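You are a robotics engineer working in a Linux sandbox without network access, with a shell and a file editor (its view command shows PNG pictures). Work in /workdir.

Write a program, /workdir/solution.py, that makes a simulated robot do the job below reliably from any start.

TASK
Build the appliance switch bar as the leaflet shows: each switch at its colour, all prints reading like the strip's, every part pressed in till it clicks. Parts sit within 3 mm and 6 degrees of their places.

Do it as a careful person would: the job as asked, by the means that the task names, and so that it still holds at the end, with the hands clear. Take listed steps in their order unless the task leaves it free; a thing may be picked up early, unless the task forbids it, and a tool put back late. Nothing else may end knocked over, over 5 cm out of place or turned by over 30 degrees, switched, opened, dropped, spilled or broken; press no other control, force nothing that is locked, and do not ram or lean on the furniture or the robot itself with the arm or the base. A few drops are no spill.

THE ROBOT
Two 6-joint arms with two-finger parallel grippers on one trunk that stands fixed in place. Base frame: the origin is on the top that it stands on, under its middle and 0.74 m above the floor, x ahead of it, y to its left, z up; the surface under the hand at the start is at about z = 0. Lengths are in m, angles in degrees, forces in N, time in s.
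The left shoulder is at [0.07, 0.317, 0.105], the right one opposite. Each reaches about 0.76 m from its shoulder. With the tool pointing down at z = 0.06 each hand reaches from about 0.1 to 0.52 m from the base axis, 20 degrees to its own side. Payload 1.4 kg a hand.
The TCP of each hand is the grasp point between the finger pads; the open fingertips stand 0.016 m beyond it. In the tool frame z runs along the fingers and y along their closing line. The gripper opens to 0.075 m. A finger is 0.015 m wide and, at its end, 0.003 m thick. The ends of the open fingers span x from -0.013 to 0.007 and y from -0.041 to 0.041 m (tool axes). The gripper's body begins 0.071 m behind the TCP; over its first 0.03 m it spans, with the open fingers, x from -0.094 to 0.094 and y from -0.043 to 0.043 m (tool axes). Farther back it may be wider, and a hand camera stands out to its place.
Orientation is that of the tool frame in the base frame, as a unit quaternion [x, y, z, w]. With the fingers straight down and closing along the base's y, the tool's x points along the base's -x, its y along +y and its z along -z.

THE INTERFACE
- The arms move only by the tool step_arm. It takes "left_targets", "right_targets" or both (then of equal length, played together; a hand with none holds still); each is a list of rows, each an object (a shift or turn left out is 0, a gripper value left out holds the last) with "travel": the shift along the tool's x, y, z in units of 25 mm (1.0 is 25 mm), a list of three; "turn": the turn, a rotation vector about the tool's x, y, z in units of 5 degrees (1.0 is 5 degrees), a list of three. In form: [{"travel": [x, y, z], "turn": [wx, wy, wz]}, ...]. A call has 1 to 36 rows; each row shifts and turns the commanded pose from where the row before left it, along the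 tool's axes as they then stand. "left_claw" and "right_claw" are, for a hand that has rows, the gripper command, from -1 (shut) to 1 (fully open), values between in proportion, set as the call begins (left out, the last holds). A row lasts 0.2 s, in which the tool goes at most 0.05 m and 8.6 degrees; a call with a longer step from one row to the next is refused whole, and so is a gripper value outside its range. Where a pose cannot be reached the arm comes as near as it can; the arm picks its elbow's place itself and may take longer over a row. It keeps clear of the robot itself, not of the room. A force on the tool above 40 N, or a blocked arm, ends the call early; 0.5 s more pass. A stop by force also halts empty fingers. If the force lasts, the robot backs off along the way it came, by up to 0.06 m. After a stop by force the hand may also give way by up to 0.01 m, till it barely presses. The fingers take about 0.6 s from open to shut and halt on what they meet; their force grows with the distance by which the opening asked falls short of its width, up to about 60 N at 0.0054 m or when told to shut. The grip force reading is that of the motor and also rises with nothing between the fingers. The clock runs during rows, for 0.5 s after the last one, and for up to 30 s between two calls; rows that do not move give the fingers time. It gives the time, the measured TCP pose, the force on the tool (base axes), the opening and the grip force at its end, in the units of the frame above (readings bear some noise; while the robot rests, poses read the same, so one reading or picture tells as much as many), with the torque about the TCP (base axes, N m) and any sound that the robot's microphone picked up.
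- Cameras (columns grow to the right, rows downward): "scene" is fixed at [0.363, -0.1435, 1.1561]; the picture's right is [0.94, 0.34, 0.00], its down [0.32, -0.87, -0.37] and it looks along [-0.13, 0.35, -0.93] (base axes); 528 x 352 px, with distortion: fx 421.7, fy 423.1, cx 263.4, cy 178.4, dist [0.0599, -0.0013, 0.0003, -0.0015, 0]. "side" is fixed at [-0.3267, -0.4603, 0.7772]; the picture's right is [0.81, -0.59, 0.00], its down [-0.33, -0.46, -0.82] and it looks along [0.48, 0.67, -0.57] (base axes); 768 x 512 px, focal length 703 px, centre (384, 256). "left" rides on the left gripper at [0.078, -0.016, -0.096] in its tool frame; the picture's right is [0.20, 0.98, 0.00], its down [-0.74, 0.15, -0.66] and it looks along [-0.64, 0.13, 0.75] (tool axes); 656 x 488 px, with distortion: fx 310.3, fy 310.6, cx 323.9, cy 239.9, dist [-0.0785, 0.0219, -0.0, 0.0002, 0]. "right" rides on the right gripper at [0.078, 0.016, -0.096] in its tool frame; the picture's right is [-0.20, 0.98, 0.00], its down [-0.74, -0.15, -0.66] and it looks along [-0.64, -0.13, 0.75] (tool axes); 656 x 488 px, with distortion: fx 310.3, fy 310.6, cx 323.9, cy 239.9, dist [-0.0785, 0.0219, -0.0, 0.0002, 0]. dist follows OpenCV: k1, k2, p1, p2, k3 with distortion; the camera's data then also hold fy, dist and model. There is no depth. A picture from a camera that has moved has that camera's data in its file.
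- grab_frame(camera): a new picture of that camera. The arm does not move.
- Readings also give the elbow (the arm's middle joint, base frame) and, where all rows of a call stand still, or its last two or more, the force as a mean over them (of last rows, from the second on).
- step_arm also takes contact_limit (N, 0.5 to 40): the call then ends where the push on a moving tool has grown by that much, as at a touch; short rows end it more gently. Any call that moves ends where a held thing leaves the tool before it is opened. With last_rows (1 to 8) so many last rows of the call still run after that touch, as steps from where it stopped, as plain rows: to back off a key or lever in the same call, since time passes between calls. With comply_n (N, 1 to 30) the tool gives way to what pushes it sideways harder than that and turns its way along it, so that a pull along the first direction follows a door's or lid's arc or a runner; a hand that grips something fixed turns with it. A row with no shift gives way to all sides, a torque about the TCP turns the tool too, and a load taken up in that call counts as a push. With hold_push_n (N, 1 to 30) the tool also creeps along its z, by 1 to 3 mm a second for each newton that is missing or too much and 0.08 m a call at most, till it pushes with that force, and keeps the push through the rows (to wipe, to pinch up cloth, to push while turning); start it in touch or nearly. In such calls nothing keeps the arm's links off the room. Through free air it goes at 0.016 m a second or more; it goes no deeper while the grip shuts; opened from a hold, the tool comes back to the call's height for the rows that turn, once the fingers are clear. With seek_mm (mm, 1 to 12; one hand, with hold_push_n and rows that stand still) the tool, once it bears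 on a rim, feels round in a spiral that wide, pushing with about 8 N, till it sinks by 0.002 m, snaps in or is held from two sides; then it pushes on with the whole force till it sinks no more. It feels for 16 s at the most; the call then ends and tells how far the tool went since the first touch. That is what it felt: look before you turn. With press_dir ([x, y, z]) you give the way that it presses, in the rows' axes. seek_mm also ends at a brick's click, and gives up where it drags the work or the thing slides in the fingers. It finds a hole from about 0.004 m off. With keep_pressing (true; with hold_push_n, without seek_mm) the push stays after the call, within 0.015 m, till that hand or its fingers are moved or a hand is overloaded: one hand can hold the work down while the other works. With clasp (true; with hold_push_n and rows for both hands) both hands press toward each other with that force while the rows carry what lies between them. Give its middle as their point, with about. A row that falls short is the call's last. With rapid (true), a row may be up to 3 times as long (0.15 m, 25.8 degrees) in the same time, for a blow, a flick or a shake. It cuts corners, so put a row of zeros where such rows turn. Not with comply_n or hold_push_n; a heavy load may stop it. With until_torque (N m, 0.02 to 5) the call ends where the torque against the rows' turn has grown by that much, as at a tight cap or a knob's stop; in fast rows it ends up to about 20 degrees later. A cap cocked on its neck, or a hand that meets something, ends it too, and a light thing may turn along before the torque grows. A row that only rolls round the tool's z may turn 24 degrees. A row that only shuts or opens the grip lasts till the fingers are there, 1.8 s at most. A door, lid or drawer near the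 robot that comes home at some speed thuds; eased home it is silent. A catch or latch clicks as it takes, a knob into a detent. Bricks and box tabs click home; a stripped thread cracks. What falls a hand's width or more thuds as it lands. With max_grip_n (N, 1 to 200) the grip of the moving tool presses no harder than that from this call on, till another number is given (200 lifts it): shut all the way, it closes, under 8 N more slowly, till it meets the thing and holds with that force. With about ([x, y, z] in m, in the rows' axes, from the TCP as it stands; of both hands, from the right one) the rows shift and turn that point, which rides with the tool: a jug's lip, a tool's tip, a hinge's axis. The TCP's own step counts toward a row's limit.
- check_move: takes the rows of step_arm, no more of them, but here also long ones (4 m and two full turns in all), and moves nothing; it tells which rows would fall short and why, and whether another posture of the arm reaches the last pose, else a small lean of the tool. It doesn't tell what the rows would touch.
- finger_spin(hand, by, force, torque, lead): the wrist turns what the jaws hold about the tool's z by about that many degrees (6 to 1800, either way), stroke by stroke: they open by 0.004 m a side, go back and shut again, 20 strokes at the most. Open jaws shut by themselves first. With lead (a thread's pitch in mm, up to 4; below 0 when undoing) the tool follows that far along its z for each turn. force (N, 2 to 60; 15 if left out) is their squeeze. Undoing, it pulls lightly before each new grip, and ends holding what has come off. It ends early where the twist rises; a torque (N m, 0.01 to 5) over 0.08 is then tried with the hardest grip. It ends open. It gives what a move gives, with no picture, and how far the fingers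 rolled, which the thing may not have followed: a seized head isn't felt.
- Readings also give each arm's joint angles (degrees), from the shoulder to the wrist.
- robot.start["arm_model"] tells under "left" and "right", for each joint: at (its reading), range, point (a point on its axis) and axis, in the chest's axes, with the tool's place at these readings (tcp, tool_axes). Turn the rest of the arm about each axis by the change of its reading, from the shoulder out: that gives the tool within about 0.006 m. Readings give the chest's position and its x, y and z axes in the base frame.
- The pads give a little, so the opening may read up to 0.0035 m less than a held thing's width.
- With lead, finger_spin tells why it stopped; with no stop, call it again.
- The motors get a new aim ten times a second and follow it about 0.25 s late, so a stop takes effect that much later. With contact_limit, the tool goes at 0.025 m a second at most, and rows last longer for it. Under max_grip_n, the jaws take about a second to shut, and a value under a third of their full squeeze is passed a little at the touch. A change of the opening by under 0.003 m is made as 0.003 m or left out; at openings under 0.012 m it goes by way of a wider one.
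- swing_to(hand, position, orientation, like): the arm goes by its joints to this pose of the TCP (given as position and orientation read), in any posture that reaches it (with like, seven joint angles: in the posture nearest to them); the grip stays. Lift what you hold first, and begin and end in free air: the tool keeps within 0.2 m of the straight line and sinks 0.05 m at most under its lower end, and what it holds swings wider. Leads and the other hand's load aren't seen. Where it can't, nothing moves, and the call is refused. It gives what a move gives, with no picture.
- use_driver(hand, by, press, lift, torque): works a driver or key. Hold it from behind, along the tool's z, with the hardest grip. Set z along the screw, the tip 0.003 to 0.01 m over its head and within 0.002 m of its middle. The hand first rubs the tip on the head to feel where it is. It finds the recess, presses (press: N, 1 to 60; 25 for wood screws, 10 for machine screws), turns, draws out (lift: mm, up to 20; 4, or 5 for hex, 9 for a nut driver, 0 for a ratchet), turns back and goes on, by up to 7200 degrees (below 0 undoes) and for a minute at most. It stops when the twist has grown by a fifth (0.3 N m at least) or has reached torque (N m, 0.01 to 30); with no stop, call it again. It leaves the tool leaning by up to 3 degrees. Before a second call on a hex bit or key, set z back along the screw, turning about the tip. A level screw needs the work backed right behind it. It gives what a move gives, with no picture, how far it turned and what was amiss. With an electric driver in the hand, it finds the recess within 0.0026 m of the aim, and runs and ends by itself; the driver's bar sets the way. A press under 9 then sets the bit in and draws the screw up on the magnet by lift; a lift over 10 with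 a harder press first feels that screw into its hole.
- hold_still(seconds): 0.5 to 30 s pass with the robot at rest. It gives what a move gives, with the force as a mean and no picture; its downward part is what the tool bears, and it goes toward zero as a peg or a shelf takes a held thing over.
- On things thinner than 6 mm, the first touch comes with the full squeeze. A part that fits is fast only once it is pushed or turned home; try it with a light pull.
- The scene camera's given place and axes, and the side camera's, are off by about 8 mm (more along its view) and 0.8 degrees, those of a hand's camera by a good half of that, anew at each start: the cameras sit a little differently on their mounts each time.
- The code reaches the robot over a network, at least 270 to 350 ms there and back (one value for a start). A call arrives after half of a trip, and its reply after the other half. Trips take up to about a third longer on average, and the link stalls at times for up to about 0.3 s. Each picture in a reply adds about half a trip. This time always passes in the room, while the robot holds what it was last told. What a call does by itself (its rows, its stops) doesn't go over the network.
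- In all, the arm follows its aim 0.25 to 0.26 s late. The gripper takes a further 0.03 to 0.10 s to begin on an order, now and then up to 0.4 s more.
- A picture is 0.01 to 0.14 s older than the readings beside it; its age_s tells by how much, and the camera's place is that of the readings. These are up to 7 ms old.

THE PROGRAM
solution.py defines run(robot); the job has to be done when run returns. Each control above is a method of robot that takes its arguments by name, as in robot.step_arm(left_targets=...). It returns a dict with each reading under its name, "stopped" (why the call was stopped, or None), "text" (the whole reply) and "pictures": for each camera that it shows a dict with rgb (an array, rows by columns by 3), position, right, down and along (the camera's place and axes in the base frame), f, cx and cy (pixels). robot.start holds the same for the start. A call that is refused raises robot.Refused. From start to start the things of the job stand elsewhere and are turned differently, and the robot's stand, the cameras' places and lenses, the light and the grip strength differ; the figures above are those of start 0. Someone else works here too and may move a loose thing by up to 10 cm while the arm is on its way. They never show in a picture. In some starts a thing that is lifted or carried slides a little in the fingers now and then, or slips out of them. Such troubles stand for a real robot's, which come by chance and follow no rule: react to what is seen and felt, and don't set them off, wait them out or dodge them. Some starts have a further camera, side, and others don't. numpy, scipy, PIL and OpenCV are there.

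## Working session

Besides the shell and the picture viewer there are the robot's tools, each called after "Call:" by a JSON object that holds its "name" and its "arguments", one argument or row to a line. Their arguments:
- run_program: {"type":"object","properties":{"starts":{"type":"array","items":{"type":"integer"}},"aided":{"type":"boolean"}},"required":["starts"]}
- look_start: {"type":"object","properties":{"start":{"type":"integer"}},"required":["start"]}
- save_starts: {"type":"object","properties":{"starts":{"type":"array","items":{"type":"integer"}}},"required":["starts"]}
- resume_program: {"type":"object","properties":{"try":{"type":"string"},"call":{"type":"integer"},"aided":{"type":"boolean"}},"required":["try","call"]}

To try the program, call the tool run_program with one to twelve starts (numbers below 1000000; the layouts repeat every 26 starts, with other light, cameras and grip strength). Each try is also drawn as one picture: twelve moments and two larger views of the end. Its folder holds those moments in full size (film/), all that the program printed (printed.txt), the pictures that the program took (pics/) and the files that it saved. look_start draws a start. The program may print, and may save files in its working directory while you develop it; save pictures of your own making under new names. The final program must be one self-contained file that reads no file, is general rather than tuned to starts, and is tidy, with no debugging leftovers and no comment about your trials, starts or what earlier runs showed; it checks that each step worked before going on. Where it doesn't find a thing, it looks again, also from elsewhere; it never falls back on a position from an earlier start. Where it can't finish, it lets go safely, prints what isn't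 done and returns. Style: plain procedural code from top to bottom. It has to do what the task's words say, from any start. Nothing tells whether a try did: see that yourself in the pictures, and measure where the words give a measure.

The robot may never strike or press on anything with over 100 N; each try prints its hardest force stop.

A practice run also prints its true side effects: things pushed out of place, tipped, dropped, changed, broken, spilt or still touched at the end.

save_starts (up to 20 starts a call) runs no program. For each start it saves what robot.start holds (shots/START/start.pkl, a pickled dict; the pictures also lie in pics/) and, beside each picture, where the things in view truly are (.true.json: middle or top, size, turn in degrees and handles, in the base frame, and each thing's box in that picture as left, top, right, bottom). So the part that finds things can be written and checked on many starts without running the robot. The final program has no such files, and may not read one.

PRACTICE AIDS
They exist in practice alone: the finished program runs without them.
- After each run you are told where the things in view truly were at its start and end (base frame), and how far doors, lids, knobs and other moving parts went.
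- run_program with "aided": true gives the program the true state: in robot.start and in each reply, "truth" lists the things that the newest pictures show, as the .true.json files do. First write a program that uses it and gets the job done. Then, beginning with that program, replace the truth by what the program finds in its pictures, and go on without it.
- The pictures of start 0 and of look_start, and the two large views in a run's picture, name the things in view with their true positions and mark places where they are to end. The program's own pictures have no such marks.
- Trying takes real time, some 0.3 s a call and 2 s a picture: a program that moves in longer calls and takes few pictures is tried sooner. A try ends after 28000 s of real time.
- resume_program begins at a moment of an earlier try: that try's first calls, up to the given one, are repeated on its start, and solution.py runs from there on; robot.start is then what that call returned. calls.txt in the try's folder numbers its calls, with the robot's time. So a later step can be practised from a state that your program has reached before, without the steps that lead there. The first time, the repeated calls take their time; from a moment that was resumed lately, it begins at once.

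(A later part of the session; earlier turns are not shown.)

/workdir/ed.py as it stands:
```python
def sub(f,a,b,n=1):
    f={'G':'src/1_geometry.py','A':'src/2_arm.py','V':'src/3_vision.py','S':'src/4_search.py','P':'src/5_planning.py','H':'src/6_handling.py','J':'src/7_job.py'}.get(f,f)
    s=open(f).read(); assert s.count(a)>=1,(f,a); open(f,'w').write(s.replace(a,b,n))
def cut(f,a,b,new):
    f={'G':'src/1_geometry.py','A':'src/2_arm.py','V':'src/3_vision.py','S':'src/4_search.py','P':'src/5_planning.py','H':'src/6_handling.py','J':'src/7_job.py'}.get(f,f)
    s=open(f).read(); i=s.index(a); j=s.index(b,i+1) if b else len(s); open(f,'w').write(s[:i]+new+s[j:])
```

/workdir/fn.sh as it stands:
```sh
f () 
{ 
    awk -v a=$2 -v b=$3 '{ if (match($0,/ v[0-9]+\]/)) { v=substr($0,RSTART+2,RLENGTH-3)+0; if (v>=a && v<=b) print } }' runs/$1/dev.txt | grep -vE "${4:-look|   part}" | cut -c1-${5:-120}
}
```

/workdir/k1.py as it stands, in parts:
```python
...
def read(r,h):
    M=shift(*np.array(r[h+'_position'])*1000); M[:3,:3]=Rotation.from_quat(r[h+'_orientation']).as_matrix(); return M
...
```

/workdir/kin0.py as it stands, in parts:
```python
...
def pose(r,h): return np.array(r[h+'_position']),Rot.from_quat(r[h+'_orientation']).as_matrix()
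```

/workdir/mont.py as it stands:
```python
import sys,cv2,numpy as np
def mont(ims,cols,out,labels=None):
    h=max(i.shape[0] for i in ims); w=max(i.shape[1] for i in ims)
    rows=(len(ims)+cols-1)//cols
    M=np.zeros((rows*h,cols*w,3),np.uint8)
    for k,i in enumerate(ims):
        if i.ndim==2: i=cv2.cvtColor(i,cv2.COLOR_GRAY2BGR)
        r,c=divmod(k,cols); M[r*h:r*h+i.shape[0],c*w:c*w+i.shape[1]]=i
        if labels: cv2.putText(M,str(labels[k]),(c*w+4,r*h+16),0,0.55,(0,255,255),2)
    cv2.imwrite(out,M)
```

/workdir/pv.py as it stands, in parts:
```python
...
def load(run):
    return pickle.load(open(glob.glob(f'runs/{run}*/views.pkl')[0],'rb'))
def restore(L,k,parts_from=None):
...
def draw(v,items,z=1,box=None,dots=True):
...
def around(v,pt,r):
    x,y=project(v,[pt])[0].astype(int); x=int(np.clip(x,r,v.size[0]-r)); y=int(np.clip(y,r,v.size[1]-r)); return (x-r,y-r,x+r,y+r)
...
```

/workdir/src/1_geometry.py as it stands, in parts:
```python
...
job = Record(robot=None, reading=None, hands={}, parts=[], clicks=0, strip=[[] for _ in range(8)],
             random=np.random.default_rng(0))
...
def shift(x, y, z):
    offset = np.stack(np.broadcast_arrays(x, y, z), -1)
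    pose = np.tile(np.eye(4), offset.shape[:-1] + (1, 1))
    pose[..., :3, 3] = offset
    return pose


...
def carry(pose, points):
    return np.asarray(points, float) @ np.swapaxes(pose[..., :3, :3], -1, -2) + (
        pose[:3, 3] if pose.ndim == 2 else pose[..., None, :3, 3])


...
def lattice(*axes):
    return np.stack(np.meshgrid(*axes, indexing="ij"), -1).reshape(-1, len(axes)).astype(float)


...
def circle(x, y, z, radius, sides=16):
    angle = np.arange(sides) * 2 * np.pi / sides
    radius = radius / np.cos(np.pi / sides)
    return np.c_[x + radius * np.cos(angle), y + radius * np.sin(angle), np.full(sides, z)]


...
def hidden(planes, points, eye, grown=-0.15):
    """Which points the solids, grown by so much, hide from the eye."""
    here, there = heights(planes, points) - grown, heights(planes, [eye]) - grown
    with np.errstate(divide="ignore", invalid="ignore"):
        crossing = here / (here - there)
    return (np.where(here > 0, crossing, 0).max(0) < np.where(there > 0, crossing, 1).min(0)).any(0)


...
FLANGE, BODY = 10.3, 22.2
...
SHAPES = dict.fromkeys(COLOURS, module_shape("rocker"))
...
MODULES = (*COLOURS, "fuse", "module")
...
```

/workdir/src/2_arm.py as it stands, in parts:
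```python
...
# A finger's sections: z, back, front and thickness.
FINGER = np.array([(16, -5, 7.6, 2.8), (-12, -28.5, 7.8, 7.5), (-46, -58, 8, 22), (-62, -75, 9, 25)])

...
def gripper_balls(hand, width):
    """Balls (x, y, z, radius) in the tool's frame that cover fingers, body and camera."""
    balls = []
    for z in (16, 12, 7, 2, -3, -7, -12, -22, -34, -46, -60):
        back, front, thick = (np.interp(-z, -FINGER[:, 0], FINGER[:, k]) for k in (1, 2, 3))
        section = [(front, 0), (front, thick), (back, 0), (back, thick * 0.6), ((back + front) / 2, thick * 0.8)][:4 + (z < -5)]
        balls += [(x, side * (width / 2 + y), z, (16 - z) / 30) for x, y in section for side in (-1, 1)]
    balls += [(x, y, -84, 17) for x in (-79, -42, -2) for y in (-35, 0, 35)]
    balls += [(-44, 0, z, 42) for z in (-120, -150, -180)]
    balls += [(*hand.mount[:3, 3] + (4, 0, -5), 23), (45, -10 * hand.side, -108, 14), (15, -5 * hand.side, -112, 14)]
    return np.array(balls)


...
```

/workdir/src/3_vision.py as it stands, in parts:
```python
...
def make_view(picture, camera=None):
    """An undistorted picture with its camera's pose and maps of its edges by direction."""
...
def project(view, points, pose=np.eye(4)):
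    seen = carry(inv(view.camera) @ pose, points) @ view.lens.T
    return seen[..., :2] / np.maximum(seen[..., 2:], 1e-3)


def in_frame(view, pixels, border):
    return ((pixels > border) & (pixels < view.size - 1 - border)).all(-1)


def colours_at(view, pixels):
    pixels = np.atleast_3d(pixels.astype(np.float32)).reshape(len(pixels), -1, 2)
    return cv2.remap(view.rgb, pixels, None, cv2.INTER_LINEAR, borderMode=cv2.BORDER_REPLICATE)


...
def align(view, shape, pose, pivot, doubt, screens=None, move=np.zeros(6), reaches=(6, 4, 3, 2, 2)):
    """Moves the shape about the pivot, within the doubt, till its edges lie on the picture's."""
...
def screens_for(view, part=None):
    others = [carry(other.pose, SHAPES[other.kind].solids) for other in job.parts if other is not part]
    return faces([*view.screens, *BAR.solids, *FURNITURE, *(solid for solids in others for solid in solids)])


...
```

```bash
cd /workdir; python - <<'E'
from ed import *
sub('A','FINGER = np.array([(16, -5, 7.6, 2.8), (-12, -28.5, 7.8, 7.5), (-46, -58, 8, 22), (-62, -75, 9, 25)])',
 'FINGER = np.array([(16, -5, 7.6, 2.8), (-12, -28.5, 7.8, 7.5), (-38, -55, 8, 18), (-50, -88, 8, 23), (-62, -90, 9, 25)])')
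sub('A','''    for z in (16, 12, 7, 2, -3, -7, -12, -22, -34, -46, -60):''','''    for z in (16, 12, 7, 2, -3, -7, -12, -22, -34, -44, -51, -60):''')
sub('A','''(back, 0), (back, thick * 0.6), ((back''','''(back, 0), (back - (z < -50), thick * (0.6 if z > -40 else 0.95)), ((back''')
E
cat > t28.py <<'E'
exec(open("pv.py").read().split("if __name__")[0])
out=pickle.load(open('runs/026_start0/grip.pkl','rb')); ims=[]
hand=Record(mount=shift(78,-16,-96.8),side=1)
for p,T,C,w in [out[k] for k in (0,2,3,4)]:
    v=make_view(p,C); v.rgb=255*(v.rgb/255)**.55
    im=draw(v,[],2,(180,90,530,440))
    for b in gripper_balls(hand,w):
        c=(project(v,[b[:3]],T)[0]-(180,90))*2; r=b[3]*2*310/carry(inv(C)@T,b[:3])[2]
        cv2.circle(im,tuple(c.astype(int)),int(r+1),(255,0,255),1)
    ims.append(im)
mont(ims,2,'v/a.png',range(6))
E
python t28.py; python sm.py 020
```

```text
020_start0 .seek GRO .GRO .GRI .!no clear way for arm@31 .!fingers did not get ro@32 .!fingers did not get ro@33 .!no clear way for arm@33 .!fingers did not get ro@34 ..!fingers did not get ro@38 ..YEL? press@46 ...GRE ..!slip@62 ...seek BLU .!fingers did not get ro@74 .....seek !did not go in@86 seek !did not click@91 .seek RED ..FUS ...seek FUS ..FUS ....seek FUS .PLA  real time 950 cpu 118 
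020_start14 .GRO .lost@25 .seek GRO .GRI nograsp@40 ..BLU nograsp@49 ..YEL nograsp@56 !can't be got at@56 nograsp@56 !no clear way for arm@56 nograsp@56 !arm fell short@57 nograsp@57 !can't be got at@57 nograsp@57 !can't be got at@57 nograsp@57 !can't be got at@57 nograsp@57 !can't be got at@57 nograsp@57 !can't be got at@57 nograsp@57 !can't be got at@57 nograsp@57 !can't be got at@57 nograsp@57 !can't be got at@57 nograsp@57 !can't be got at@57 nograsp@57 !can't be got at@57 nograsp@57 !can't be got at@57 nograsp@57 !can't be got at@57 nograsp@57 !can't be got at@57 nograsp@57 !can't be got at@57 nogras ... ot at@57 nograsp@57 !can't be got at@57 nograsp@57 !can't be got at@57 nograsp@57 !can't be got at@57 nograsp@57 !can't be got at@57 nograsp@57 !can't be got at@57 nograsp@57 !can't be got at@57 nograsp@57 !can't be got at@57  real time 1783 cpu 624 
020_start18 .GRO .seek !did not go in@19 seek !did not click@21 .seek !did not clickx2@27 .seek GRO .GRI ..YEL ..!slip@52 ..lost@56 ..lost@58 ..lost@60 ..lost@62 ..lost@64 ..lost@66 ..lost@68 ..lost@70 ..lost@72 ..lost@74 ..lost@76 ..lost@78 ..lost@80 ..lost@82 ..lost@84 ..lost@86 ..lost@88 ..lost@90 ..lost@92 ..lost@94 ..lost@96 ..lost@98 ..lost@100 ..lost@102 ..lost@104 ..lost@106 ..lost@108 ..lost@110 ..lost@112 ..lost@114 ..lost@116 ..lost@118 ..lost@120 ..lost@122 ..lost@124 ..lost@126 ..lost@128 ..lost@130  real time 1078 cpu 154 
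020_start19 .!no clear way for arm@14 .GRO .seek !did not go in@24 GRO .GRI ..YEL nograspx2@42 ........RED nograspx2@62 .!no clear way for arm@65 .!no clear way for arm@65 .!no clear way for arm@65 .!no clear way for arm@65 .!no clear way for arm@65 .!no clear way for arm@65 .!no clear way for arm@65 ...!fingers did not get ro@70 ..BLU ......lost@105  real time 1002 cpu 159 
020_start2 .GRO .POP@24 !did not click@24 seek !did not go in@29 .!did not click@37 seek !did not click@40 .seek GRO? pressx5@49 .GRI ..BLU ...seek !did not go in@82 YEL ....seek GRE ....!no clear way for arm@105 ...RED ...FUS ..FUS ...FUS .!no clear way for arm@149 ..!arm fell short@151 .!arm fell short@152 .!fingers did not get ro@153 .!no clear way for arm@153 .!no clear way for arm@153 .!no clear way for arm@153 ...FUS .seek PLA  real time 1252 cpu 172 
020_start20 .!no clear way for arm@12 .seek !did not go in@16 GRO nograspx2@18 .lost@21 .lost@23 .lost@25 .lost@27 .!did not click@32 seek !did not go in@35 ..!did not click@42 seek !did not click@47 .GRO .seek GRI ..YEL ..GRE ....RED ..!fingers did not get ro@89 ....BLU ...FUS ..FUS ..seek !did not click@129 FUS nograsp@134 .!fingers did not get ro@135 nograsp@135 ..!fingers did not get ro@137 .!fingers did not get ro@138 .!fingers did not get ro@139 ..FUS .PLA  real time 1057 cpu 134 
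020_start22 .seek !did not go in@20 GRO .GRO .GRI ..seek RED nograsp@48 ....seek !did not go in@61 .seek GRE ...BLU nograsp@76 .......YEL ..FUS ..!did not click@115 seek !did not click@120 .FUS ....FUS nograsp@139 .!no clear way for arm@141 .!no clear way for arm@141 ..!fingers did not get ro@143 ..FUS .!is not seen in fingers@157 seek !did not go in@160 .seek PLA  real time 1098 cpu 131 
020_start23 .GRO .seek GRO .GRI .!no clear way for arm@25 .!fingers did not get ro@26 .!fingers did not get ro@27 .!fingers did not get ro@28 .!fingers did not get ro@29 .!fingers did not get ro@30 .!fingers did not get ro@31 .!fingers did not get ro@32 .!fingers did not get ro@33 .!fingers did not get ro@34 .!fingers did not get ro@35 .!fingers did not get ro@36 .!fingers did not get ro@37 .!fingers did not get ro@38 .!fingers did not get ro@39 .!fingers did not get ro@40 .!fingers did not get ro@41 .!fingers did not get ro@42 .!fingers did not get ro@43 .!fingers did not get ro@44 .!fingers did not get  ... ingers did not get ro@97 .!fingers did not get ro@98 .!fingers did not get ro@99 .!fingers did not get ro@100 .!fingers did not get ro@101 .!fingers did not get ro@102 .!fingers did not get ro@103 .!fingers did not get ro@104  real time 1849 cpu 595 
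020_start24 .seek !did not go in@22 GRO .GRO .GRI ...seek !did not go in@45 GRE ..RED nograsp@57 ....YEL .nograsp@74 .nograsp@75 !can't be got at@75 nograsp@75 !can't be got at@75 nograsp@75 !can't be got at@75 nograsp@75 !can't be got at@75 nograsp@75 !can't be got at@75 nograsp@75 !can't be got at@75 nograsp@75 !can't be got at@75 nograsp@75 !can't be got at@75 nograsp@75 !can't be got at@75 nograsp@75 !can't be got at@75 nograsp@75 !can't be got at@75 nograsp@75 !can't be got at@75 nograsp@75 !can't be got at@75 nograsp@75 !can't be got at@75 nograsp@75 !can't be got at@75 nograsp@75 !can't be got at@7 ... ot at@75 nograsp@75 !can't be got at@75 nograsp@75 !can't be got at@75 nograsp@75 !can't be got at@75 nograsp@75 !can't be got at@75 nograsp@75 !can't be got at@75 nograsp@75 !can't be got at@75 nograsp@75 !can't be got at@75  real time 1774 cpu 568 
020_start5 .GRO .!did not click@27 .seek !did not go in@32 seek !did not go in@34 .seek !did not go in@39 GRO .seek GRI ..GRE ..seek RED ...YEL .....!is out of sight@88 .!is out of sight@89 .!is out of sight@90 .!is out of sight@91 .!is out of sight@92 .!is out of sight@93 ...!no clear way for arm@111 ..!no clear way for arm@114 ........................................lost@368 ................lost@479 .. real time 2636 cpu 618 
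020_start7 .GRO .POP@29 !did not click@29 seek !did not go in@33 .seek !did not go in@38 GRO .GRI ..seek RED ........GRE ..!fingers did not get ro@80 ...YEL ...............lost@175 ..................nograsp@297 .lost@298 ......................lost@433 ........ real time 1958 cpu 305 
020_start9 .!did not click@18 seek !did not click@20 .seek !did not click@26 POP@28 !did not click@28 .GRO .GRO .GRI ..seek BLU ..GRE ......seek !did not go in@80 RED ....seek YEL .!did not clickx2@104 .!did not clickx2@112 ...FUS ...FUS ..FUS nograsp@146 .FUS? press@153 .PLA  real time 1002 cpu 90 
```

View /workdir/v/a.png

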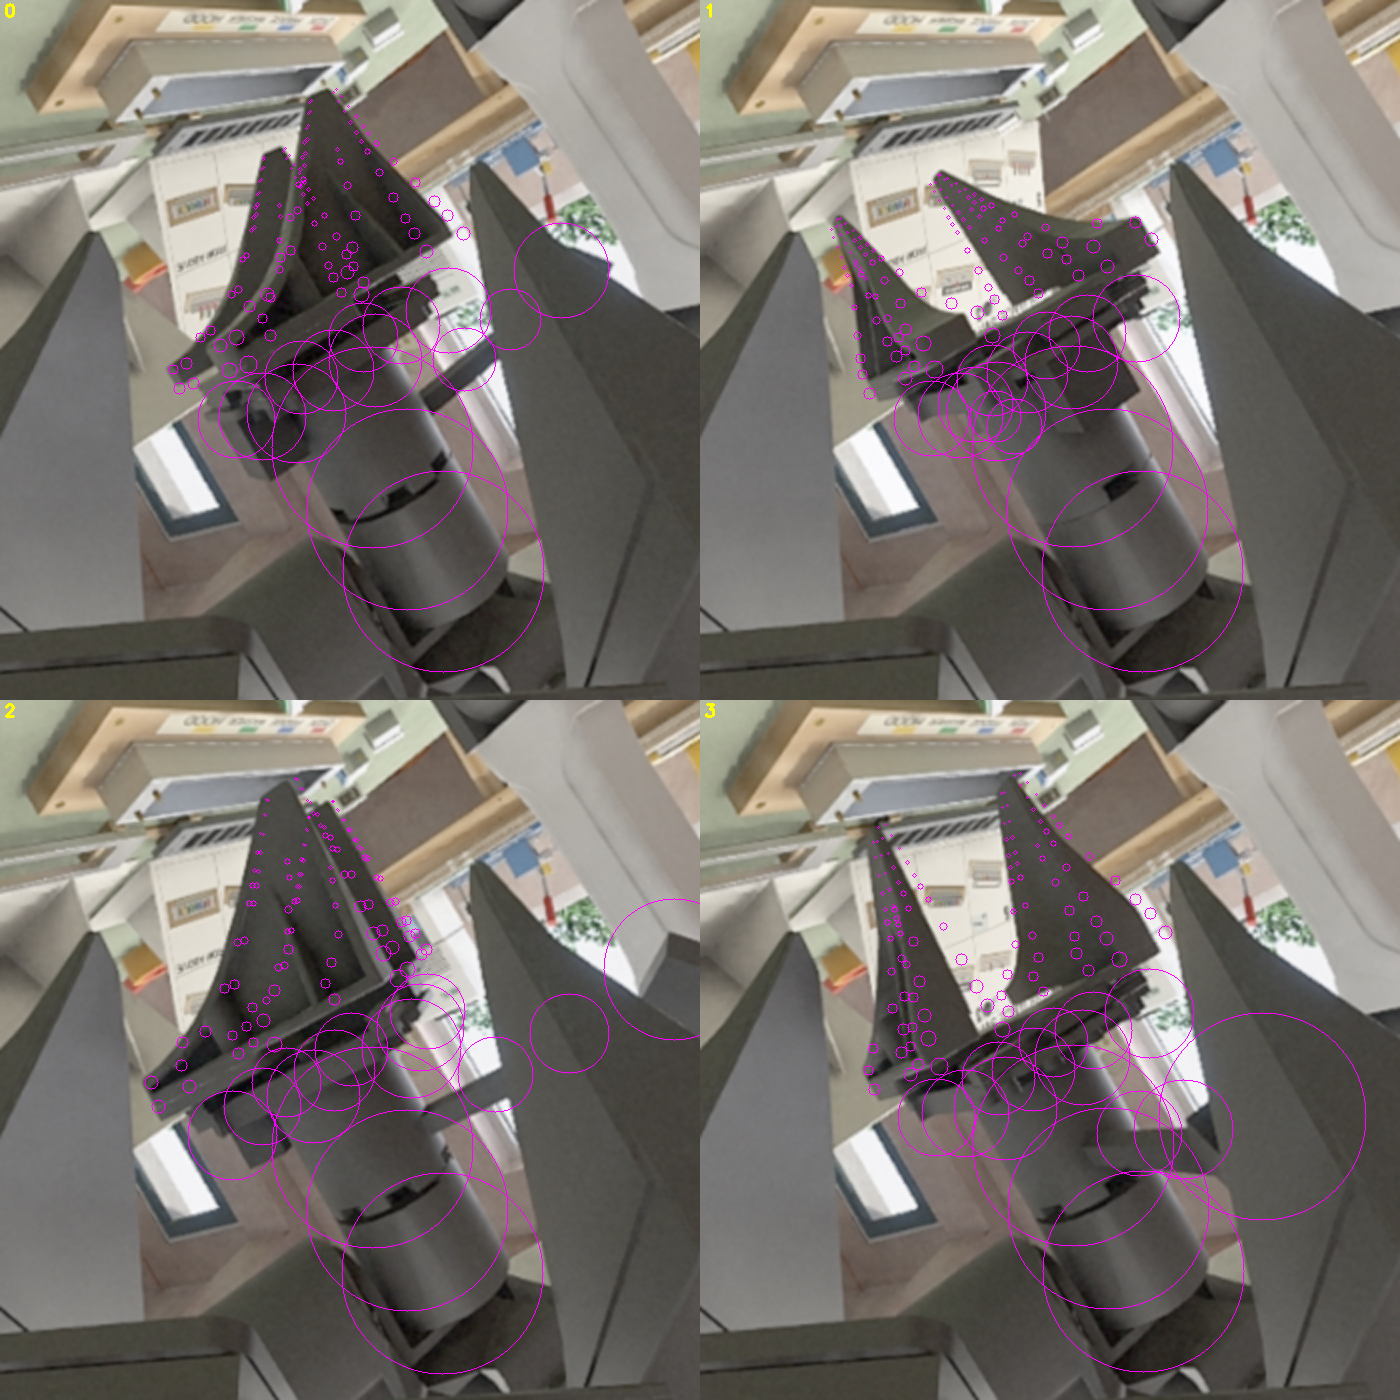

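```bash
cd /workdir; . ./fn.sh; f 020_start7 95 130 "look|   part|arrive|grip|down" 150 | head -70
```

```text
[494 821s v109] PICK module at [262.9  -2.1  21.3] left cost 0 from [-0. -0.  1.] x [1. 0. 0.]
[499 834s v110]   refit True 0.84 fuse [-0.1 -1.2 -0.3  0.9 -0.1  0.4]
[499 834s v110] PICK module at [ -94.5 -100.1   10.8] left cost 0 from [ 1.  -0.   0.1] x [-0.1  0.   1. ]
[502 839s v111]   refit True 0.93 module [ 0.6 -0.1  0.3  0.3  0.2 -0.2]
[507 846s v112]   hold 0.80 0.80 n 116 w 37.0 [ 0.1 -0.2 -0.3 -0.1  0.4  0.2]
[507 846s v112] PLACE fuse [-220.   -40.    12.3] [1.  0.  0.1] False True
[510 851s v113]   hold 0.72 0.83 n 167 w 37.0 [ 0.3  0.1  0.2 -0.4 -2.4  0.6]
[513 857s v113] PICK module at [-221.5   57.2   11.8] left cost 0 from [ 1.  -0.   0.1] x [ 0.1  0.  -1. ]
[516 860s v114]   refit True 0.77 module [-1.2  0.5  0.8  0.1 -0.   0.4]
[523 870s v115]   hold 0.82 0.81 n 138 w 36.7 [-0.1 -0.5 -0.3  0.   0.1  0.4]
[523 870s v115] PLACE module [-220.    40.    12.3] [1.  0.  0.1] False False
[526 873s v116]   hold 0.90 0.90 n 139 w 36.7 [-0.1 -0.1  0.  -0.   0.1  0. ]
[530 880s v116] PICK module at [-221.    38.1   11.5] left cost 0 from [ 0.7 -0.   0.7] x [-0.7  0.   0.7]
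[533 888s v117]   refit True 0.73 fuse [ 0.2 -1.5 -2.9 -1.  -0.1 -0.1]
[533 888s v117] PICK module at [-263.3 -121.6   12.3] left cost 0 from [ 0.7 -0.   0.7] x [-0.7  0.   0.7]
[536 892s v118]   refit True 0.72 fuse [-0.4 -0.4 -2.1  0.3  0.7  0.6]
[565 933s v127]   REPLY step_arm None | ["left hand out of reach, approached as far as the arm can: row 6 (row 6: the arm would meet the robot's body;
[568 937s v127]   REPLY step_arm None | ["left hand out of reach, approached as far as the arm can: row 2 (row 2: the arm would meet the robot's body;
```

```bash
cd /workdir; . ./fn.sh; f 020_start7 0 15 "look|arrive|grip|down" 150 | grep "   part" | head -14; f 020_start7 128 200 "look|   part|arrive|grip|down|hold" 120 | head -60; tail -14 runs/020_start7/dev.txt; python - <<'E'
import json,glob
for s in (7,):
    seen={}
    for f in glob.glob(f'shots/{s}/**/*.true.json',recursive=True):
        for t in json.load(open(f)) if isinstance(json.load(open(f)),list) else json.load(open(f)).get('things',[]):
            if 'module' in t['name'] or 'bar' in t['name'] or 'box' in t['name']: seen[str(t.get('middle'))]=t['name']
    print(seen)
E
```

```text
[590 973s v134] PICK module at [262.8  -2.2  21.3] left cost 0 from [-0. -0.  1.] x [1. 0. 0.]
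[593 977s v135]   refit True 0.78 fuse [-0.3 -1.2 -0.   0.7  0.1  0.1]
[593 977s v135] PICK module at [-221.9   39.8   11.4] left cost 0 from [ 0.7 -0.   0.7] x [-0.7  0.   0.7]
[596 984s v136]   refit True 0.74 fuse [ 0.5  0.8 -0.9  0.4 -0.1 -0. ]
[596 984s v136] PICK module at [-264.  -120.1   11.4] left cost 0 from [ 0.7 -0.   0.7] x [-0.7  0.   0.7]
[599 989s v137]   refit True 0.80 fuse [ 0.6  0.9 -0.4  1.   0.1  0.3]
[635 1045s v149] PICK module at [261.8  -2.6  21.7] left cost 0 from [-0. -0.  1.] x [1. 0. 0.]
[638 1051s v150]   refit True 0.86 fuse [-0.3  0.3 -0.1  0.9  0.5  0.1]
[638 1051s v150] PICK module at [-221.9   39.7   11.9] left cost 0 from [ 0.7 -0.   0.7] x [-0.7  0.   0.7]
[641 1058s v151]   refit True 0.75 fuse [ 0.1  0.9 -1.1  0.7 -0.7  0.1]
[641 1058s v151] PICK module at [-265.7 -117.1   11.8] left cost 0 from [ 0.7 -0.   0.7] x [-0.7  0.   0.7]
[644 1063s v152]   refit True 0.84 fuse [ 0.4  4.9 -1.2  1.5 -0.4 -0.6]
[669 1094s v160]   REFUSED [-87. -53. 102.  85. -28.  63.] goal [-132.  -16.  118.   85.  -13.   79.]
[694 1150s v168] PICK module at [262.9  -2.2  21.3] left cost 0 from [-0. -0.  1.] x [1. 0. 0.]
[697 1154s v169]   refit True 0.73 fuse [-0.  -1.2 -0.1  0.4 -0.2  0.2]
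[697 1154s v169] PICK module at [-221.4   39.3   12.2] left cost 0 from [ 0.7 -0.   0.7] x [-0.7  0.   0.7]
[700 1161s v170]   refit True 0.70 fuse [-0.4  0.4 -1.3  1.  -0.6  0.2]
[700 1161s v170] PICK module at [-262.1 -121.5   10.3] left cost 1 from [ 0.7 -0.   0.7] x [-0.7  0.   0.7]
[703 1165s v171]   refit True 0.81 fuse [ 1.4 -0.9 -1.6  0.2 -0.1  0.4]
[712 1176s v174] PICK module at [-241.4  124.1   12.4] left cost 1 from [ 0.9 -0.  -0.4] x [-0.4  0.  -0.9]
[715 1182s v175]   refit False 0.56 module [ 0.  0.  0.  0. -0. -0.]
[758 1253s v189] PICK module at [263.6  -2.3  21.3] left cost 0 from [-0. -0.  1.] x [1. 0. 0.]
[761 1259s v190]   refit True 0.73 fuse [-0.6 -2.  -0.   0.2 -0.1  0.3]
[761 1259s v190] PICK module at [-220.5   39.6   11. ] left cost 0 from [ 0.7 -0.   0.7] x [-0.7  0.   0.7]
[764 1266s v191]   refit True 0.71 fuse [ 1.   0.1 -1.7  0.  -1.  -0.2]
[764 1266s v191] PICK module at [-263.3 -120.7   11.4] left cost 0 from [ 0.7 -0.   0.7] x [-0.7  0.   0.7]
[767 1270s v192]   refit True 0.74 fuse [ 0.3  0.3 -2.4  0.2  1.1  0.4]
[1673 2739s v482]    part grid [ 0.   0.  48.5] z [0. 0. 1.] y [0. 1. 0.] score 0.88 col 0 False FITTED
[1673 2739s v482]    part plate [155.4 134.2  11.1] z [-0. -0.  1.] y [0. 1. 0.] score 0.84 col 0 False 
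[1673 2739s v482]    part fuse [-222.6   38.5   11.8] z [0.9 0.3 0.1] y [ 0.3 -0.9 -0. ] score 0.67 col 1117 True 
[1673 2739s v482]    part fuse [261.7  -2.1  21.1] z [-0. -0.  1.] y [1.  0.2 0. ] score 0.87 col 1023 True 
[1673 2739s v482]    part grommet [60.   0.  23.7] z [0. 0. 1.] y [-1.  0.  0.] score 0.84 col 0 False FITTED
[1673 2739s v482]    part green [13.   0.  56.7] z [0. 0. 1.] y [0. 1. 0.] score 0.73 col 1530 True FITTED
[1673 2739s v482]    part fuse [-377.4  -59.5   22.2] z [0. 0. 1.] y [-0.7  0.8  0. ] score 0.67 col 1696 True 
[1673 2739s v482]    part fuse [-218.3  -43.5   11.7] z [-0.2 -1.   0.1] y [-1.   0.2 -0. ] score 0.78 col 1248 True 
[1673 2739s v482]    part module [-263.6 -121.5   10.8] z [0.7 0.7 0.1] y [ 0.7 -0.7 -0. ] score 0.89 col 1200 True 
[1673 2739s v482]    part grommet [-60.    0.   23.7] z [0. 0. 1.] y [-1.  0.  0.] score 0.89 col 0 False FITTED
[1673 2739s v482]    part red [-91.    0.   56.7] z [0. 0. 1.] y [0. 1. 0.] score 0.73 col 1528 True FITTED
[1673 2739s v482]    part yellow [65.   0.  56.7] z [0. 0. 1.] y [0. 1. 0.] score 0.83 col 1568 True FITTED
[1673 2739s v482]    part grommet [ -15.  -209.9    7.4] z [ 0. -0.  1.] y [0. 1. 0.] score 0.58 col 0 False 
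[1673 2739s v482] real time 1958 cpu 305
{'None': 'fuse module'}
```

```bash
cd /workdir; . ./fn.sh; f 020_start7 44 100 "look|   part|arrive|grip|down|line|push|enter" 120 | head -70
```

```text
[199 328s v44]   hold 0.93 0.93 n 292 w 53.2 [-0.   0.  -0.1  0.   0.1 -0. ]
[201 330s v45]   hold 0.94 0.94 n 292 w 53.2 [-0.  0.  0.  0. -0.  0.]
[203 331s v46]   hold 0.93 0.92 n 292 w 53.2 [ 0. -0.  0. -0.  0. -0.]
[205 333s v47]   hold 0.96 0.96 n 292 w 53.2 [-0.  0. -0.  0.  0.  0.]
[209 337s v47]   REPLY step_arm None | ['heard: snap'] ['heard']
[210 340s v47]   FITTED grid 3 of 3
[212 344s v47] PICK red at [334.3  77.7  11.7] left cost 0 from [ 0.7 -0.   0.7] x [-0.7  0.   0.7]
[216 355s v48]   refit True 0.76 red [ 0.6 -0.1 -0.3 -0.8 -1.5  0.1]
[223 364s v49]   hold 0.49 0.68 n 153 w 37.0 [ 2.3 -0.2 -2.4 -1.2 -7.  -0.5]
[223 364s v49] PLACE red [320.  -40.   22.2] [0. 0. 1.] False True
[226 372s v50]   hold 0.50 0.72 n 126 w 37.0 [-1.   0.1  0.5  0.1  5.   0.4]
[229 378s v50] PICK red at [319.8 -40.1  22.2] left cost 0 from [-0. -0.  1.] x [-1.  0. -0.]
[232 382s v51]   refit True 0.73 red [-0.5  0.2 -1.  -0.4  0.3  0.7]
[239 391s v52]   hold 0.72 0.73 n 165 w 37.0 [ 0.2 -0.1 -0.7 -0.   0.3 -0.1]
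[239 391s v52] PLACE red [-91.    0.   56.7] [0. 0. 1.] True True
[242 397s v53]   hold 0.70 0.71 n 165 w 37.0 [-0.1 -0.1  0.3 -0.2  0.1  0.1]
[247 403s v54]   hold 0.75 0.78 n 166 w 37.0 [-0.1 -0.   0.3 -0.1  0.   0. ]
[249 404s v55]   hold 0.73 0.78 n 166 w 37.0 [-0.1  0.   0.2  0.  -0.1 -0. ]
[251 406s v55]   REPLY step_arm stopped in row 2 (left hand): it sank and bears again, or is held from two sides; the co
[251 413s v55]    SEEK reached 1.3 [ 0.1 -0.3] [0.0, -0.8, 1.7]
[257 419s v55]   REPLY step_arm None | ['heard: snap'] ['heard']
[258 421s v55]   FITTED red 4 of 4
[260 425s v55] PICK yellow at [-376.1 -150.3   12. ] left cost 0 from [ 0.7 -0.   0.7] x [-0.7  0.   0.7]
[263 434s v56]   refit True 0.73 yellow [ 0.6  1.6  0.   0.9 -1.3  0.3]
[267 440s v57]   hold 0.75 0.80 n 126 w 37.0 [ 0.9  0.1  0.  -0.1 -0.8 -0.4]
[267 440s v57] PLACE yellow [-380.  -180.    22.2] [0. 0. 1.] False True
[270 445s v58]   hold 0.74 0.85 n 122 w 37.0 [-1.4 -0.2 -2.   0.   4.7 -0.3]
[273 452s v58] PICK module at [67.4 81.9 12.6] left cost 12 from [ 1.   0.2 -0. ] x [-0.2  1.   0. ]
[276 460s v59]   refit True 0.78 module [-1.1 -0.   1.  -0.3 -0.4  0. ]
[283 469s v60]   hold 0.56 0.70 n 158 w 32.3 [-0.9 -2.1  0.4  0.5  0.5  1.6]
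[283 469s v60] PLACE module [260.    0.   12.3] [1.  0.  0.1] False False
[286 474s v61]   hold 0.83 0.88 n 157 w 32.3 [ 0.1  0.2 -0.2 -0.1 -0.2  0.2]
[289 480s v61] PICK module at [260.7  -1.1  12.2] left cost 0 from [ 0.7 -0.   0.7] x [ 0.7  0.  -0.7]
[292 486s v62]   refit True 0.85 module [-0.4  0.9 -0.  -0.6 -0.1 -0.2]
[297 494s v63]   hold 0.93 0.93 n 128 w 36.8 [ 0.3  0.1 -1.5  0.4  0.2 -0.2]
[297 494s v63] PLACE module [260.    0.   22.2] [0. 0. 1.] False False
[300 500s v64]   hold 0.73 0.76 n 127 w 36.8 [-0.2 -0.1 -0.1 -0.   0.1  0. ]
[303 506s v64] PICK module at [261.5  -0.9  22.3] left cost 0 from [-0. -0.  1.] x [1. 0. 0.]
[306 510s v65]   refit True 0.86 fuse [ 1.3  0.2 -1.1  0.9 -0.1  0.2]
[306 510s v65] PICK module at [-343.3   83.3   11.7] left cost 1 from [ 1.  -0.  -0.2] x [-0.2  0.  -1. ]
[309 517s v66]   refit True 0.81 module [ 0.4 -2.2 -0.5  0.8 -0.1  0.9]
[313 523s v67]   hold 0.89 0.87 n 132 w 37.0 [-0.8 -0.1  0.3  0.5  0.7  0.2]
[313 523s v67] PLACE module [-180.  -120.    12.3] [1.  0.  0.1] False False
[316 526s v68]   hold 0.67 0.83 n 156 w 37.0 [-0.2 -0.4  0.3 -1.1  0.3 -0.5]
[319 533s v68] PICK module at [-178.  -120.3   10.8] left cost 0 from [ 0.7 -0.   0.7] x [ 0.7  0.  -0.7]
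[322 537s v69]   refit True 0.81 green [ 1.7 -0.1 -2.4  0.1 -0.4 -0.6]
[322 537s v69] PICK green at [-176.6 -118.1   12.2] left cost 0 from [ 0.7 -0.   0.7] x [ 0.7  0.  -0.7]
[325 541s v70]   refit True 0.91 green [-1.7  0.  -1.3 -0.   0.1  0.1]
[332 550s v71]   hold 0.94 0.93 n 162 w 36.7 [ 0.   0.2 -0.7  0.1 -0.1 -0. ]
[332 550s v71] PLACE green [-220.   -60.    22.2] [0. 0. 1.] False False
[335 557s v72]   hold 0.85 0.85 n 162 w 36.7 [-0.1  0.  -0.1 -0.1  0.  -0. ]
[338 564s v72] PICK green at [-219.6  -61.1   21.7] left cost 0 from [-0. -0.  1.] x [1. 0. 0.]
[341 567s v73]   refit True 0.73 green [ 1.8 -0.1 -0.2  0.5  0.8 -0. ]
[347 576s v74]   hold 0.71 0.72 n 167 w 37.0 [-0.1  0.1 -0.6 -0.2  0.  -0.2]
[347 576s v74] PLACE green [13.   0.  56.7] [0. 0. 1.] True True
[350 582s v75]   hold 0.65 0.72 n 167 w 37.0 [-0.2  0.   0.4 -0.  -0.4  0.1]
[355 587s v76]   hold 0.68 0.70 n 167 w 37.0 [ 0.1 -0.1  0.2 -0.1 -0.3  0. ]
[360 593s v76]   REPLY step_arm None | ['heard: snap'] ['heard']
[361 596s v76]   FITTED green 5 of 5
[363 599s v76] PICK blue at [-390.2  -19.3   11.3] left cost 0 from [ 1.  -0.   0.1] x [-0.1  0.   1. ]
[366 605s v77]   refit True 0.92 blue [ 1.  -0.5 -0.   0.4 -0.5 -0.2]
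[371 613s v78]   hold 0.82 0.83 n 154 w 37.0 [ 0.4  0.2 -0.8  0.5 -0.3 -0.3]
[371 613s v78] PLACE blue [-320.   -20.    12.3] [1.  0.  0.1] False True
[374 616s v79]   hold 0.84 0.86 n 154 w 37.0 [-0.1 -0.1  0.  -0.3  0.1 -0. ]
[377 624s v79] PICK blue at [-319.2  -21.3   12.9] left cost 0 from [ 0.7 -0.   0.7] x [ 0.7  0.  -0.7]
[380 631s v80]   refit True 0.87 blue [-1.6 -0.2  1.4 -1.3 -0.3 -0.2]
[381 635s v80] TROUBLE the fingers did not get round the part
[383 638s v80] PICK blue at [-319.3  -22.9   11.5] left cost 1 from [ 0.7 -0.   0.7] x [-0.7  0.   0.7]
[386 646s v81]   refit True 0.76 blue [ 1.2  0.4 -2.7  0.3 -0.3 -0.4]
[393 656s v82]   hold 0.78 0.78 n 161 w 37.0 [ 0.6  0.3 -1.  -0.6 -0.2 -0.6]
```

```bash
cd /workdir; . ./fn.sh; f 020_start7 82 109 "look|   part|arrive|grip|down|line|push|enter" 120 | head -40; cat pz.py; python pz.py 020_start7 blue 76 77 78 81 82 83 84 85 2>&1 | tail -3
```

```text
[393 656s v82]   hold 0.78 0.78 n 161 w 37.0 [ 0.6  0.3 -1.  -0.6 -0.2 -0.6]
[393 656s v82] PLACE blue [-380.   -60.    22.2] [0. 0. 1.] False True
[396 661s v83]   hold 0.70 0.75 n 160 w 37.0 [-0.2 -0.1  0.1 -0.   0.4 -0. ]
[399 669s v83] PICK yellow at [-377.  -183.5   20.9] left cost 0 from [-0. -0.  1.] x [1. 0. 0.]
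[402 677s v84]   refit True 0.84 yellow [ -1.2   0.9   0.8   0.3   0.3 179.8]
[402 677s v84] PICK yellow at [-377.6 -184.8   21.7] left cost 0 from [-0. -0.  1.] x [-1.  0. -0.]
[405 680s v85]   refit True 0.83 yellow [ 0.4  0.1  0.3  0.  -0.2 -0.1]
[412 690s v86]   hold 0.86 0.86 n 166 w 37.0 [ 0.3 -0.1  0.7 -0.7  0.   0.4]
[412 690s v86] PLACE yellow [65.   0.  56.7] [0. 0. 1.] True True
[416 702s v87]   hold 0.81 0.83 n 166 w 37.0 [-0.   0.   0.   0.1  0.  -0.1]
[420 706s v88]   hold 0.83 0.83 n 166 w 37.0 [-0.1  0.   0.   0.1  0.  -0.1]
[426 713s v88]   REPLY step_arm None | ['heard: snap'] ['heard']
[427 716s v88]   FITTED yellow 6 of 6
[494 821s v109] PICK module at [262.9  -2.1  21.3] left cost 0 from [-0. -0.  1.] x [1. 0. 0.]
# pz.py RUN kind k... : zoom on the held (or nearest to the tool) part of a kind
exec(open("pv.py").read().split("if __name__")[0])
L=load(sys.argv[1]); kind=sys.argv[2]; ims=[]; ks=[int(a) for a in sys.argv[3:]]
for k in ks:
    v=restore(L,k); n=restore(L,k,min(k+1,len(L)-1)) if 0 else v
    p=v.hand.held or min([p for p in job.parts if kind in (p.kind,'any')],key=lambda p:norm(p.pose[:3,3]-v.tool[:3,3]))
    pose=v.tool@v.hand.grip if p is v.hand.held else p.pose
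    r=80 if p.kind not in FRAMES else 240
    im=draw(v,[(SHAPES[p.kind],pose)],2 if r<100 else 1,around(v,pose[:3,3],r)); ims.append((255*(im/255.)**.6).astype(np.uint8))
mont(ims,min(4 if r<100 else 3,len(ims)),'v/a.png',ks)
    p=v.hand.held or min([p for p in job.parts if kind in (p.kind,'any')],key=lambda p:norm(p.pose[:3,3]-v.tool[:3,3]))
                     ~~~^^^^^^^^^^^^^^^^^^^^^^^^^^^^^^^^^^^^^^^^^^^^^^^^^^^^^^^^^^^^^^^^^^^^^^^^^^^^^^^^^^^^^^^^^^^^^^^
ValueError: min() iterable argument is empty
```

```bash
cd /workdir; cat > t29.py <<'E'
exec(open("pv.py").read().split("if __name__")[0])
L=load(sys.argv[1]); pt=np.array(eval(sys.argv[2]),float); ims=[]; ks=[]; last=None
for k in range(int(sys.argv[3]),min(int(sys.argv[4]),len(L)-1)):
    v=restore(L,k,k+1); near=[p for p in job.parts if norm(p.pose[:2,3]-pt[:2])<20]
    if in_frame(v,project(v,[pt]),0)[0] and norm(v.camera[:3,3]-pt)<430 and (inv(v.camera)@np.r_[pt,1])[2]>0:
        im=draw(v,[(SHAPES[p.kind],p.pose) for p in near],3,around(v,pt,50)); ims.append(im); ks.append('%d %s'%(k,' '.join('%s %d'%(p.kind,p.colour_seen) for p in near)))
mont(ims[:18],6,'v/a.png',ks)
E
python t29.py 020_start7 "(-378,-60,22)" 82 200
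```

```text
(no output)
```

View /workdir/v/a.png

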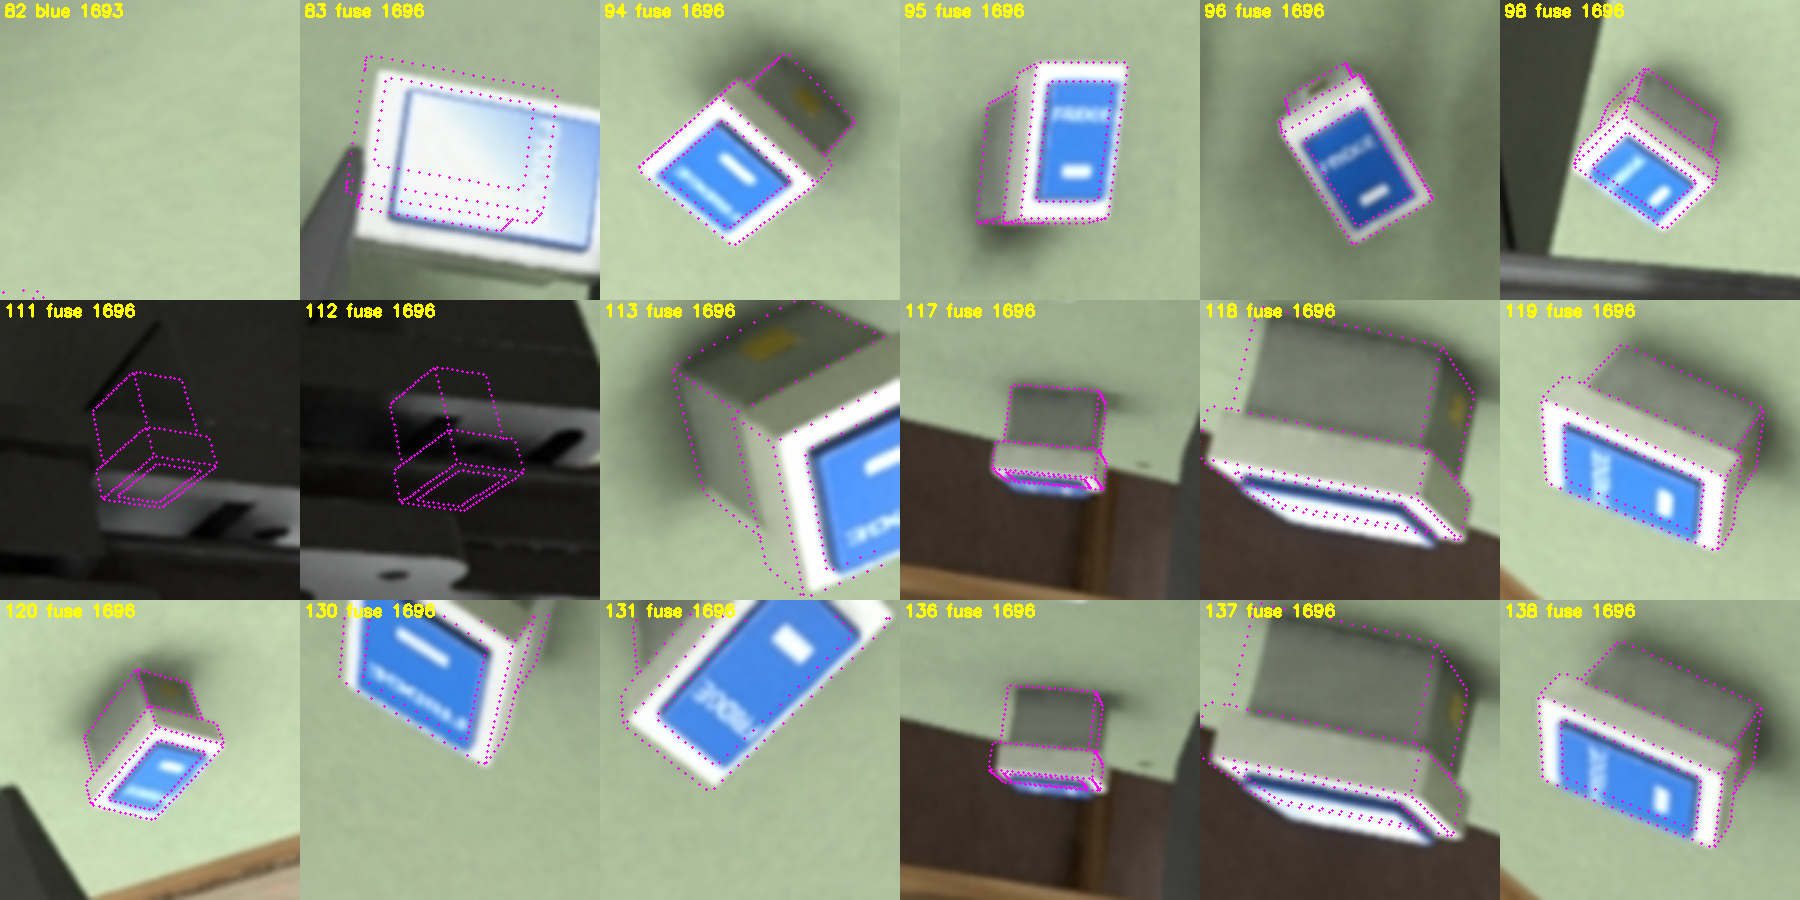

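```bash
cd /workdir; export OMP_NUM_THREADS=1; cat > t30.py <<'E'
exec(open("pv.py").read().split("if __name__")[0])
import os
out=[]
for d in sorted(glob.glob('runs/020_*')):
    run=d[5:]; L=pickle.load(open(d+'/views.pkl','rb'))
    for k in range(min(len(L)-1,170)):
        v=restore(L,k)
        for p in job.parts:
            if p.kind not in MODULES or p.fitted: continue
            held=p is v.hand.held
            pose=v.tool@v.hand.grip if held else p.pose
            if not in_frame(v,project(v,[pose[:3,3]]),20)[0] or norm(v.camera[:3,3]-pose[:3,3])>330: continue
            sc=screens_for(v,p); r=align(v,SHAPES[p.kind],pose,shift(*pose[:3,3]),(3,3,2,2,2,3),sc)
            if r.score<0.6: continue
            pose=r.pose; eye=(inv(pose)@v.camera)[:3,3]; facing=(eye[2]-FLANGE)/norm(eye)
            if facing<0.3: continue
            top=FLANGE+(0.25 if p.kind=='fuse' else 3)
            patch=lattice(np.arange(-12,12.1,0.5),np.arange(-18.5,18.6,0.5),[top])
            if not in_frame(v,project(v,patch,pose),1).all(): continue
            hid=hidden(sc,carry(pose,patch[::7]),v.camera[:3,3],1).mean()
            if hid>0.25: continue
            out.append(dict(run=run,k=k,kind=p.kind,seen=p.print_seen,facing=facing,scale=(310/norm(eye))**2,held=held,hid=hid,rgb=colours_at(v,project(v,patch,pose)).reshape(49,75,3),at=pose[:3,3]))
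    print(run,len(out),flush=True)
pickle.dump(out,open('faces.pkl','wb'))
E
time python t30.py
```

```text
020_start0 72
020_start14 92
020_start18 109
020_start19 191
020_start2 277
020_start20 356
020_start22 477
020_start23 480
020_start24 516
020_start5 618
020_start7 685
020_start9 789
real	0m37.352s
user	0m41.034s
sys	0m1.772s
```

```bash
cd /workdir; cat > t31.py <<'E'
import pickle,numpy as np,cv2,sys
F=pickle.load(open('faces.pkl','rb'))
F=[f for f in F if f['facing']>0.45 and f['scale']>1.5]
print(len(F))
rng=np.random.default_rng(0); idx=np.sort(rng.permutation(len(F))[:300])
W=25; im=np.zeros((12*116,W*74,3),np.uint8)
for n,i in enumerate(idx):
    f=F[i]; p=cv2.resize(np.clip(f['rgb'].transpose(1,0,2)[::-1,:,::-1],0,255).astype(np.uint8),(72,112))
    im[n//W*116:n//W*116+112,n%W*74:n%W*74+72]=p
cv2.imwrite('v/a.png',im)
E
python t31.py
```

```text
591
```

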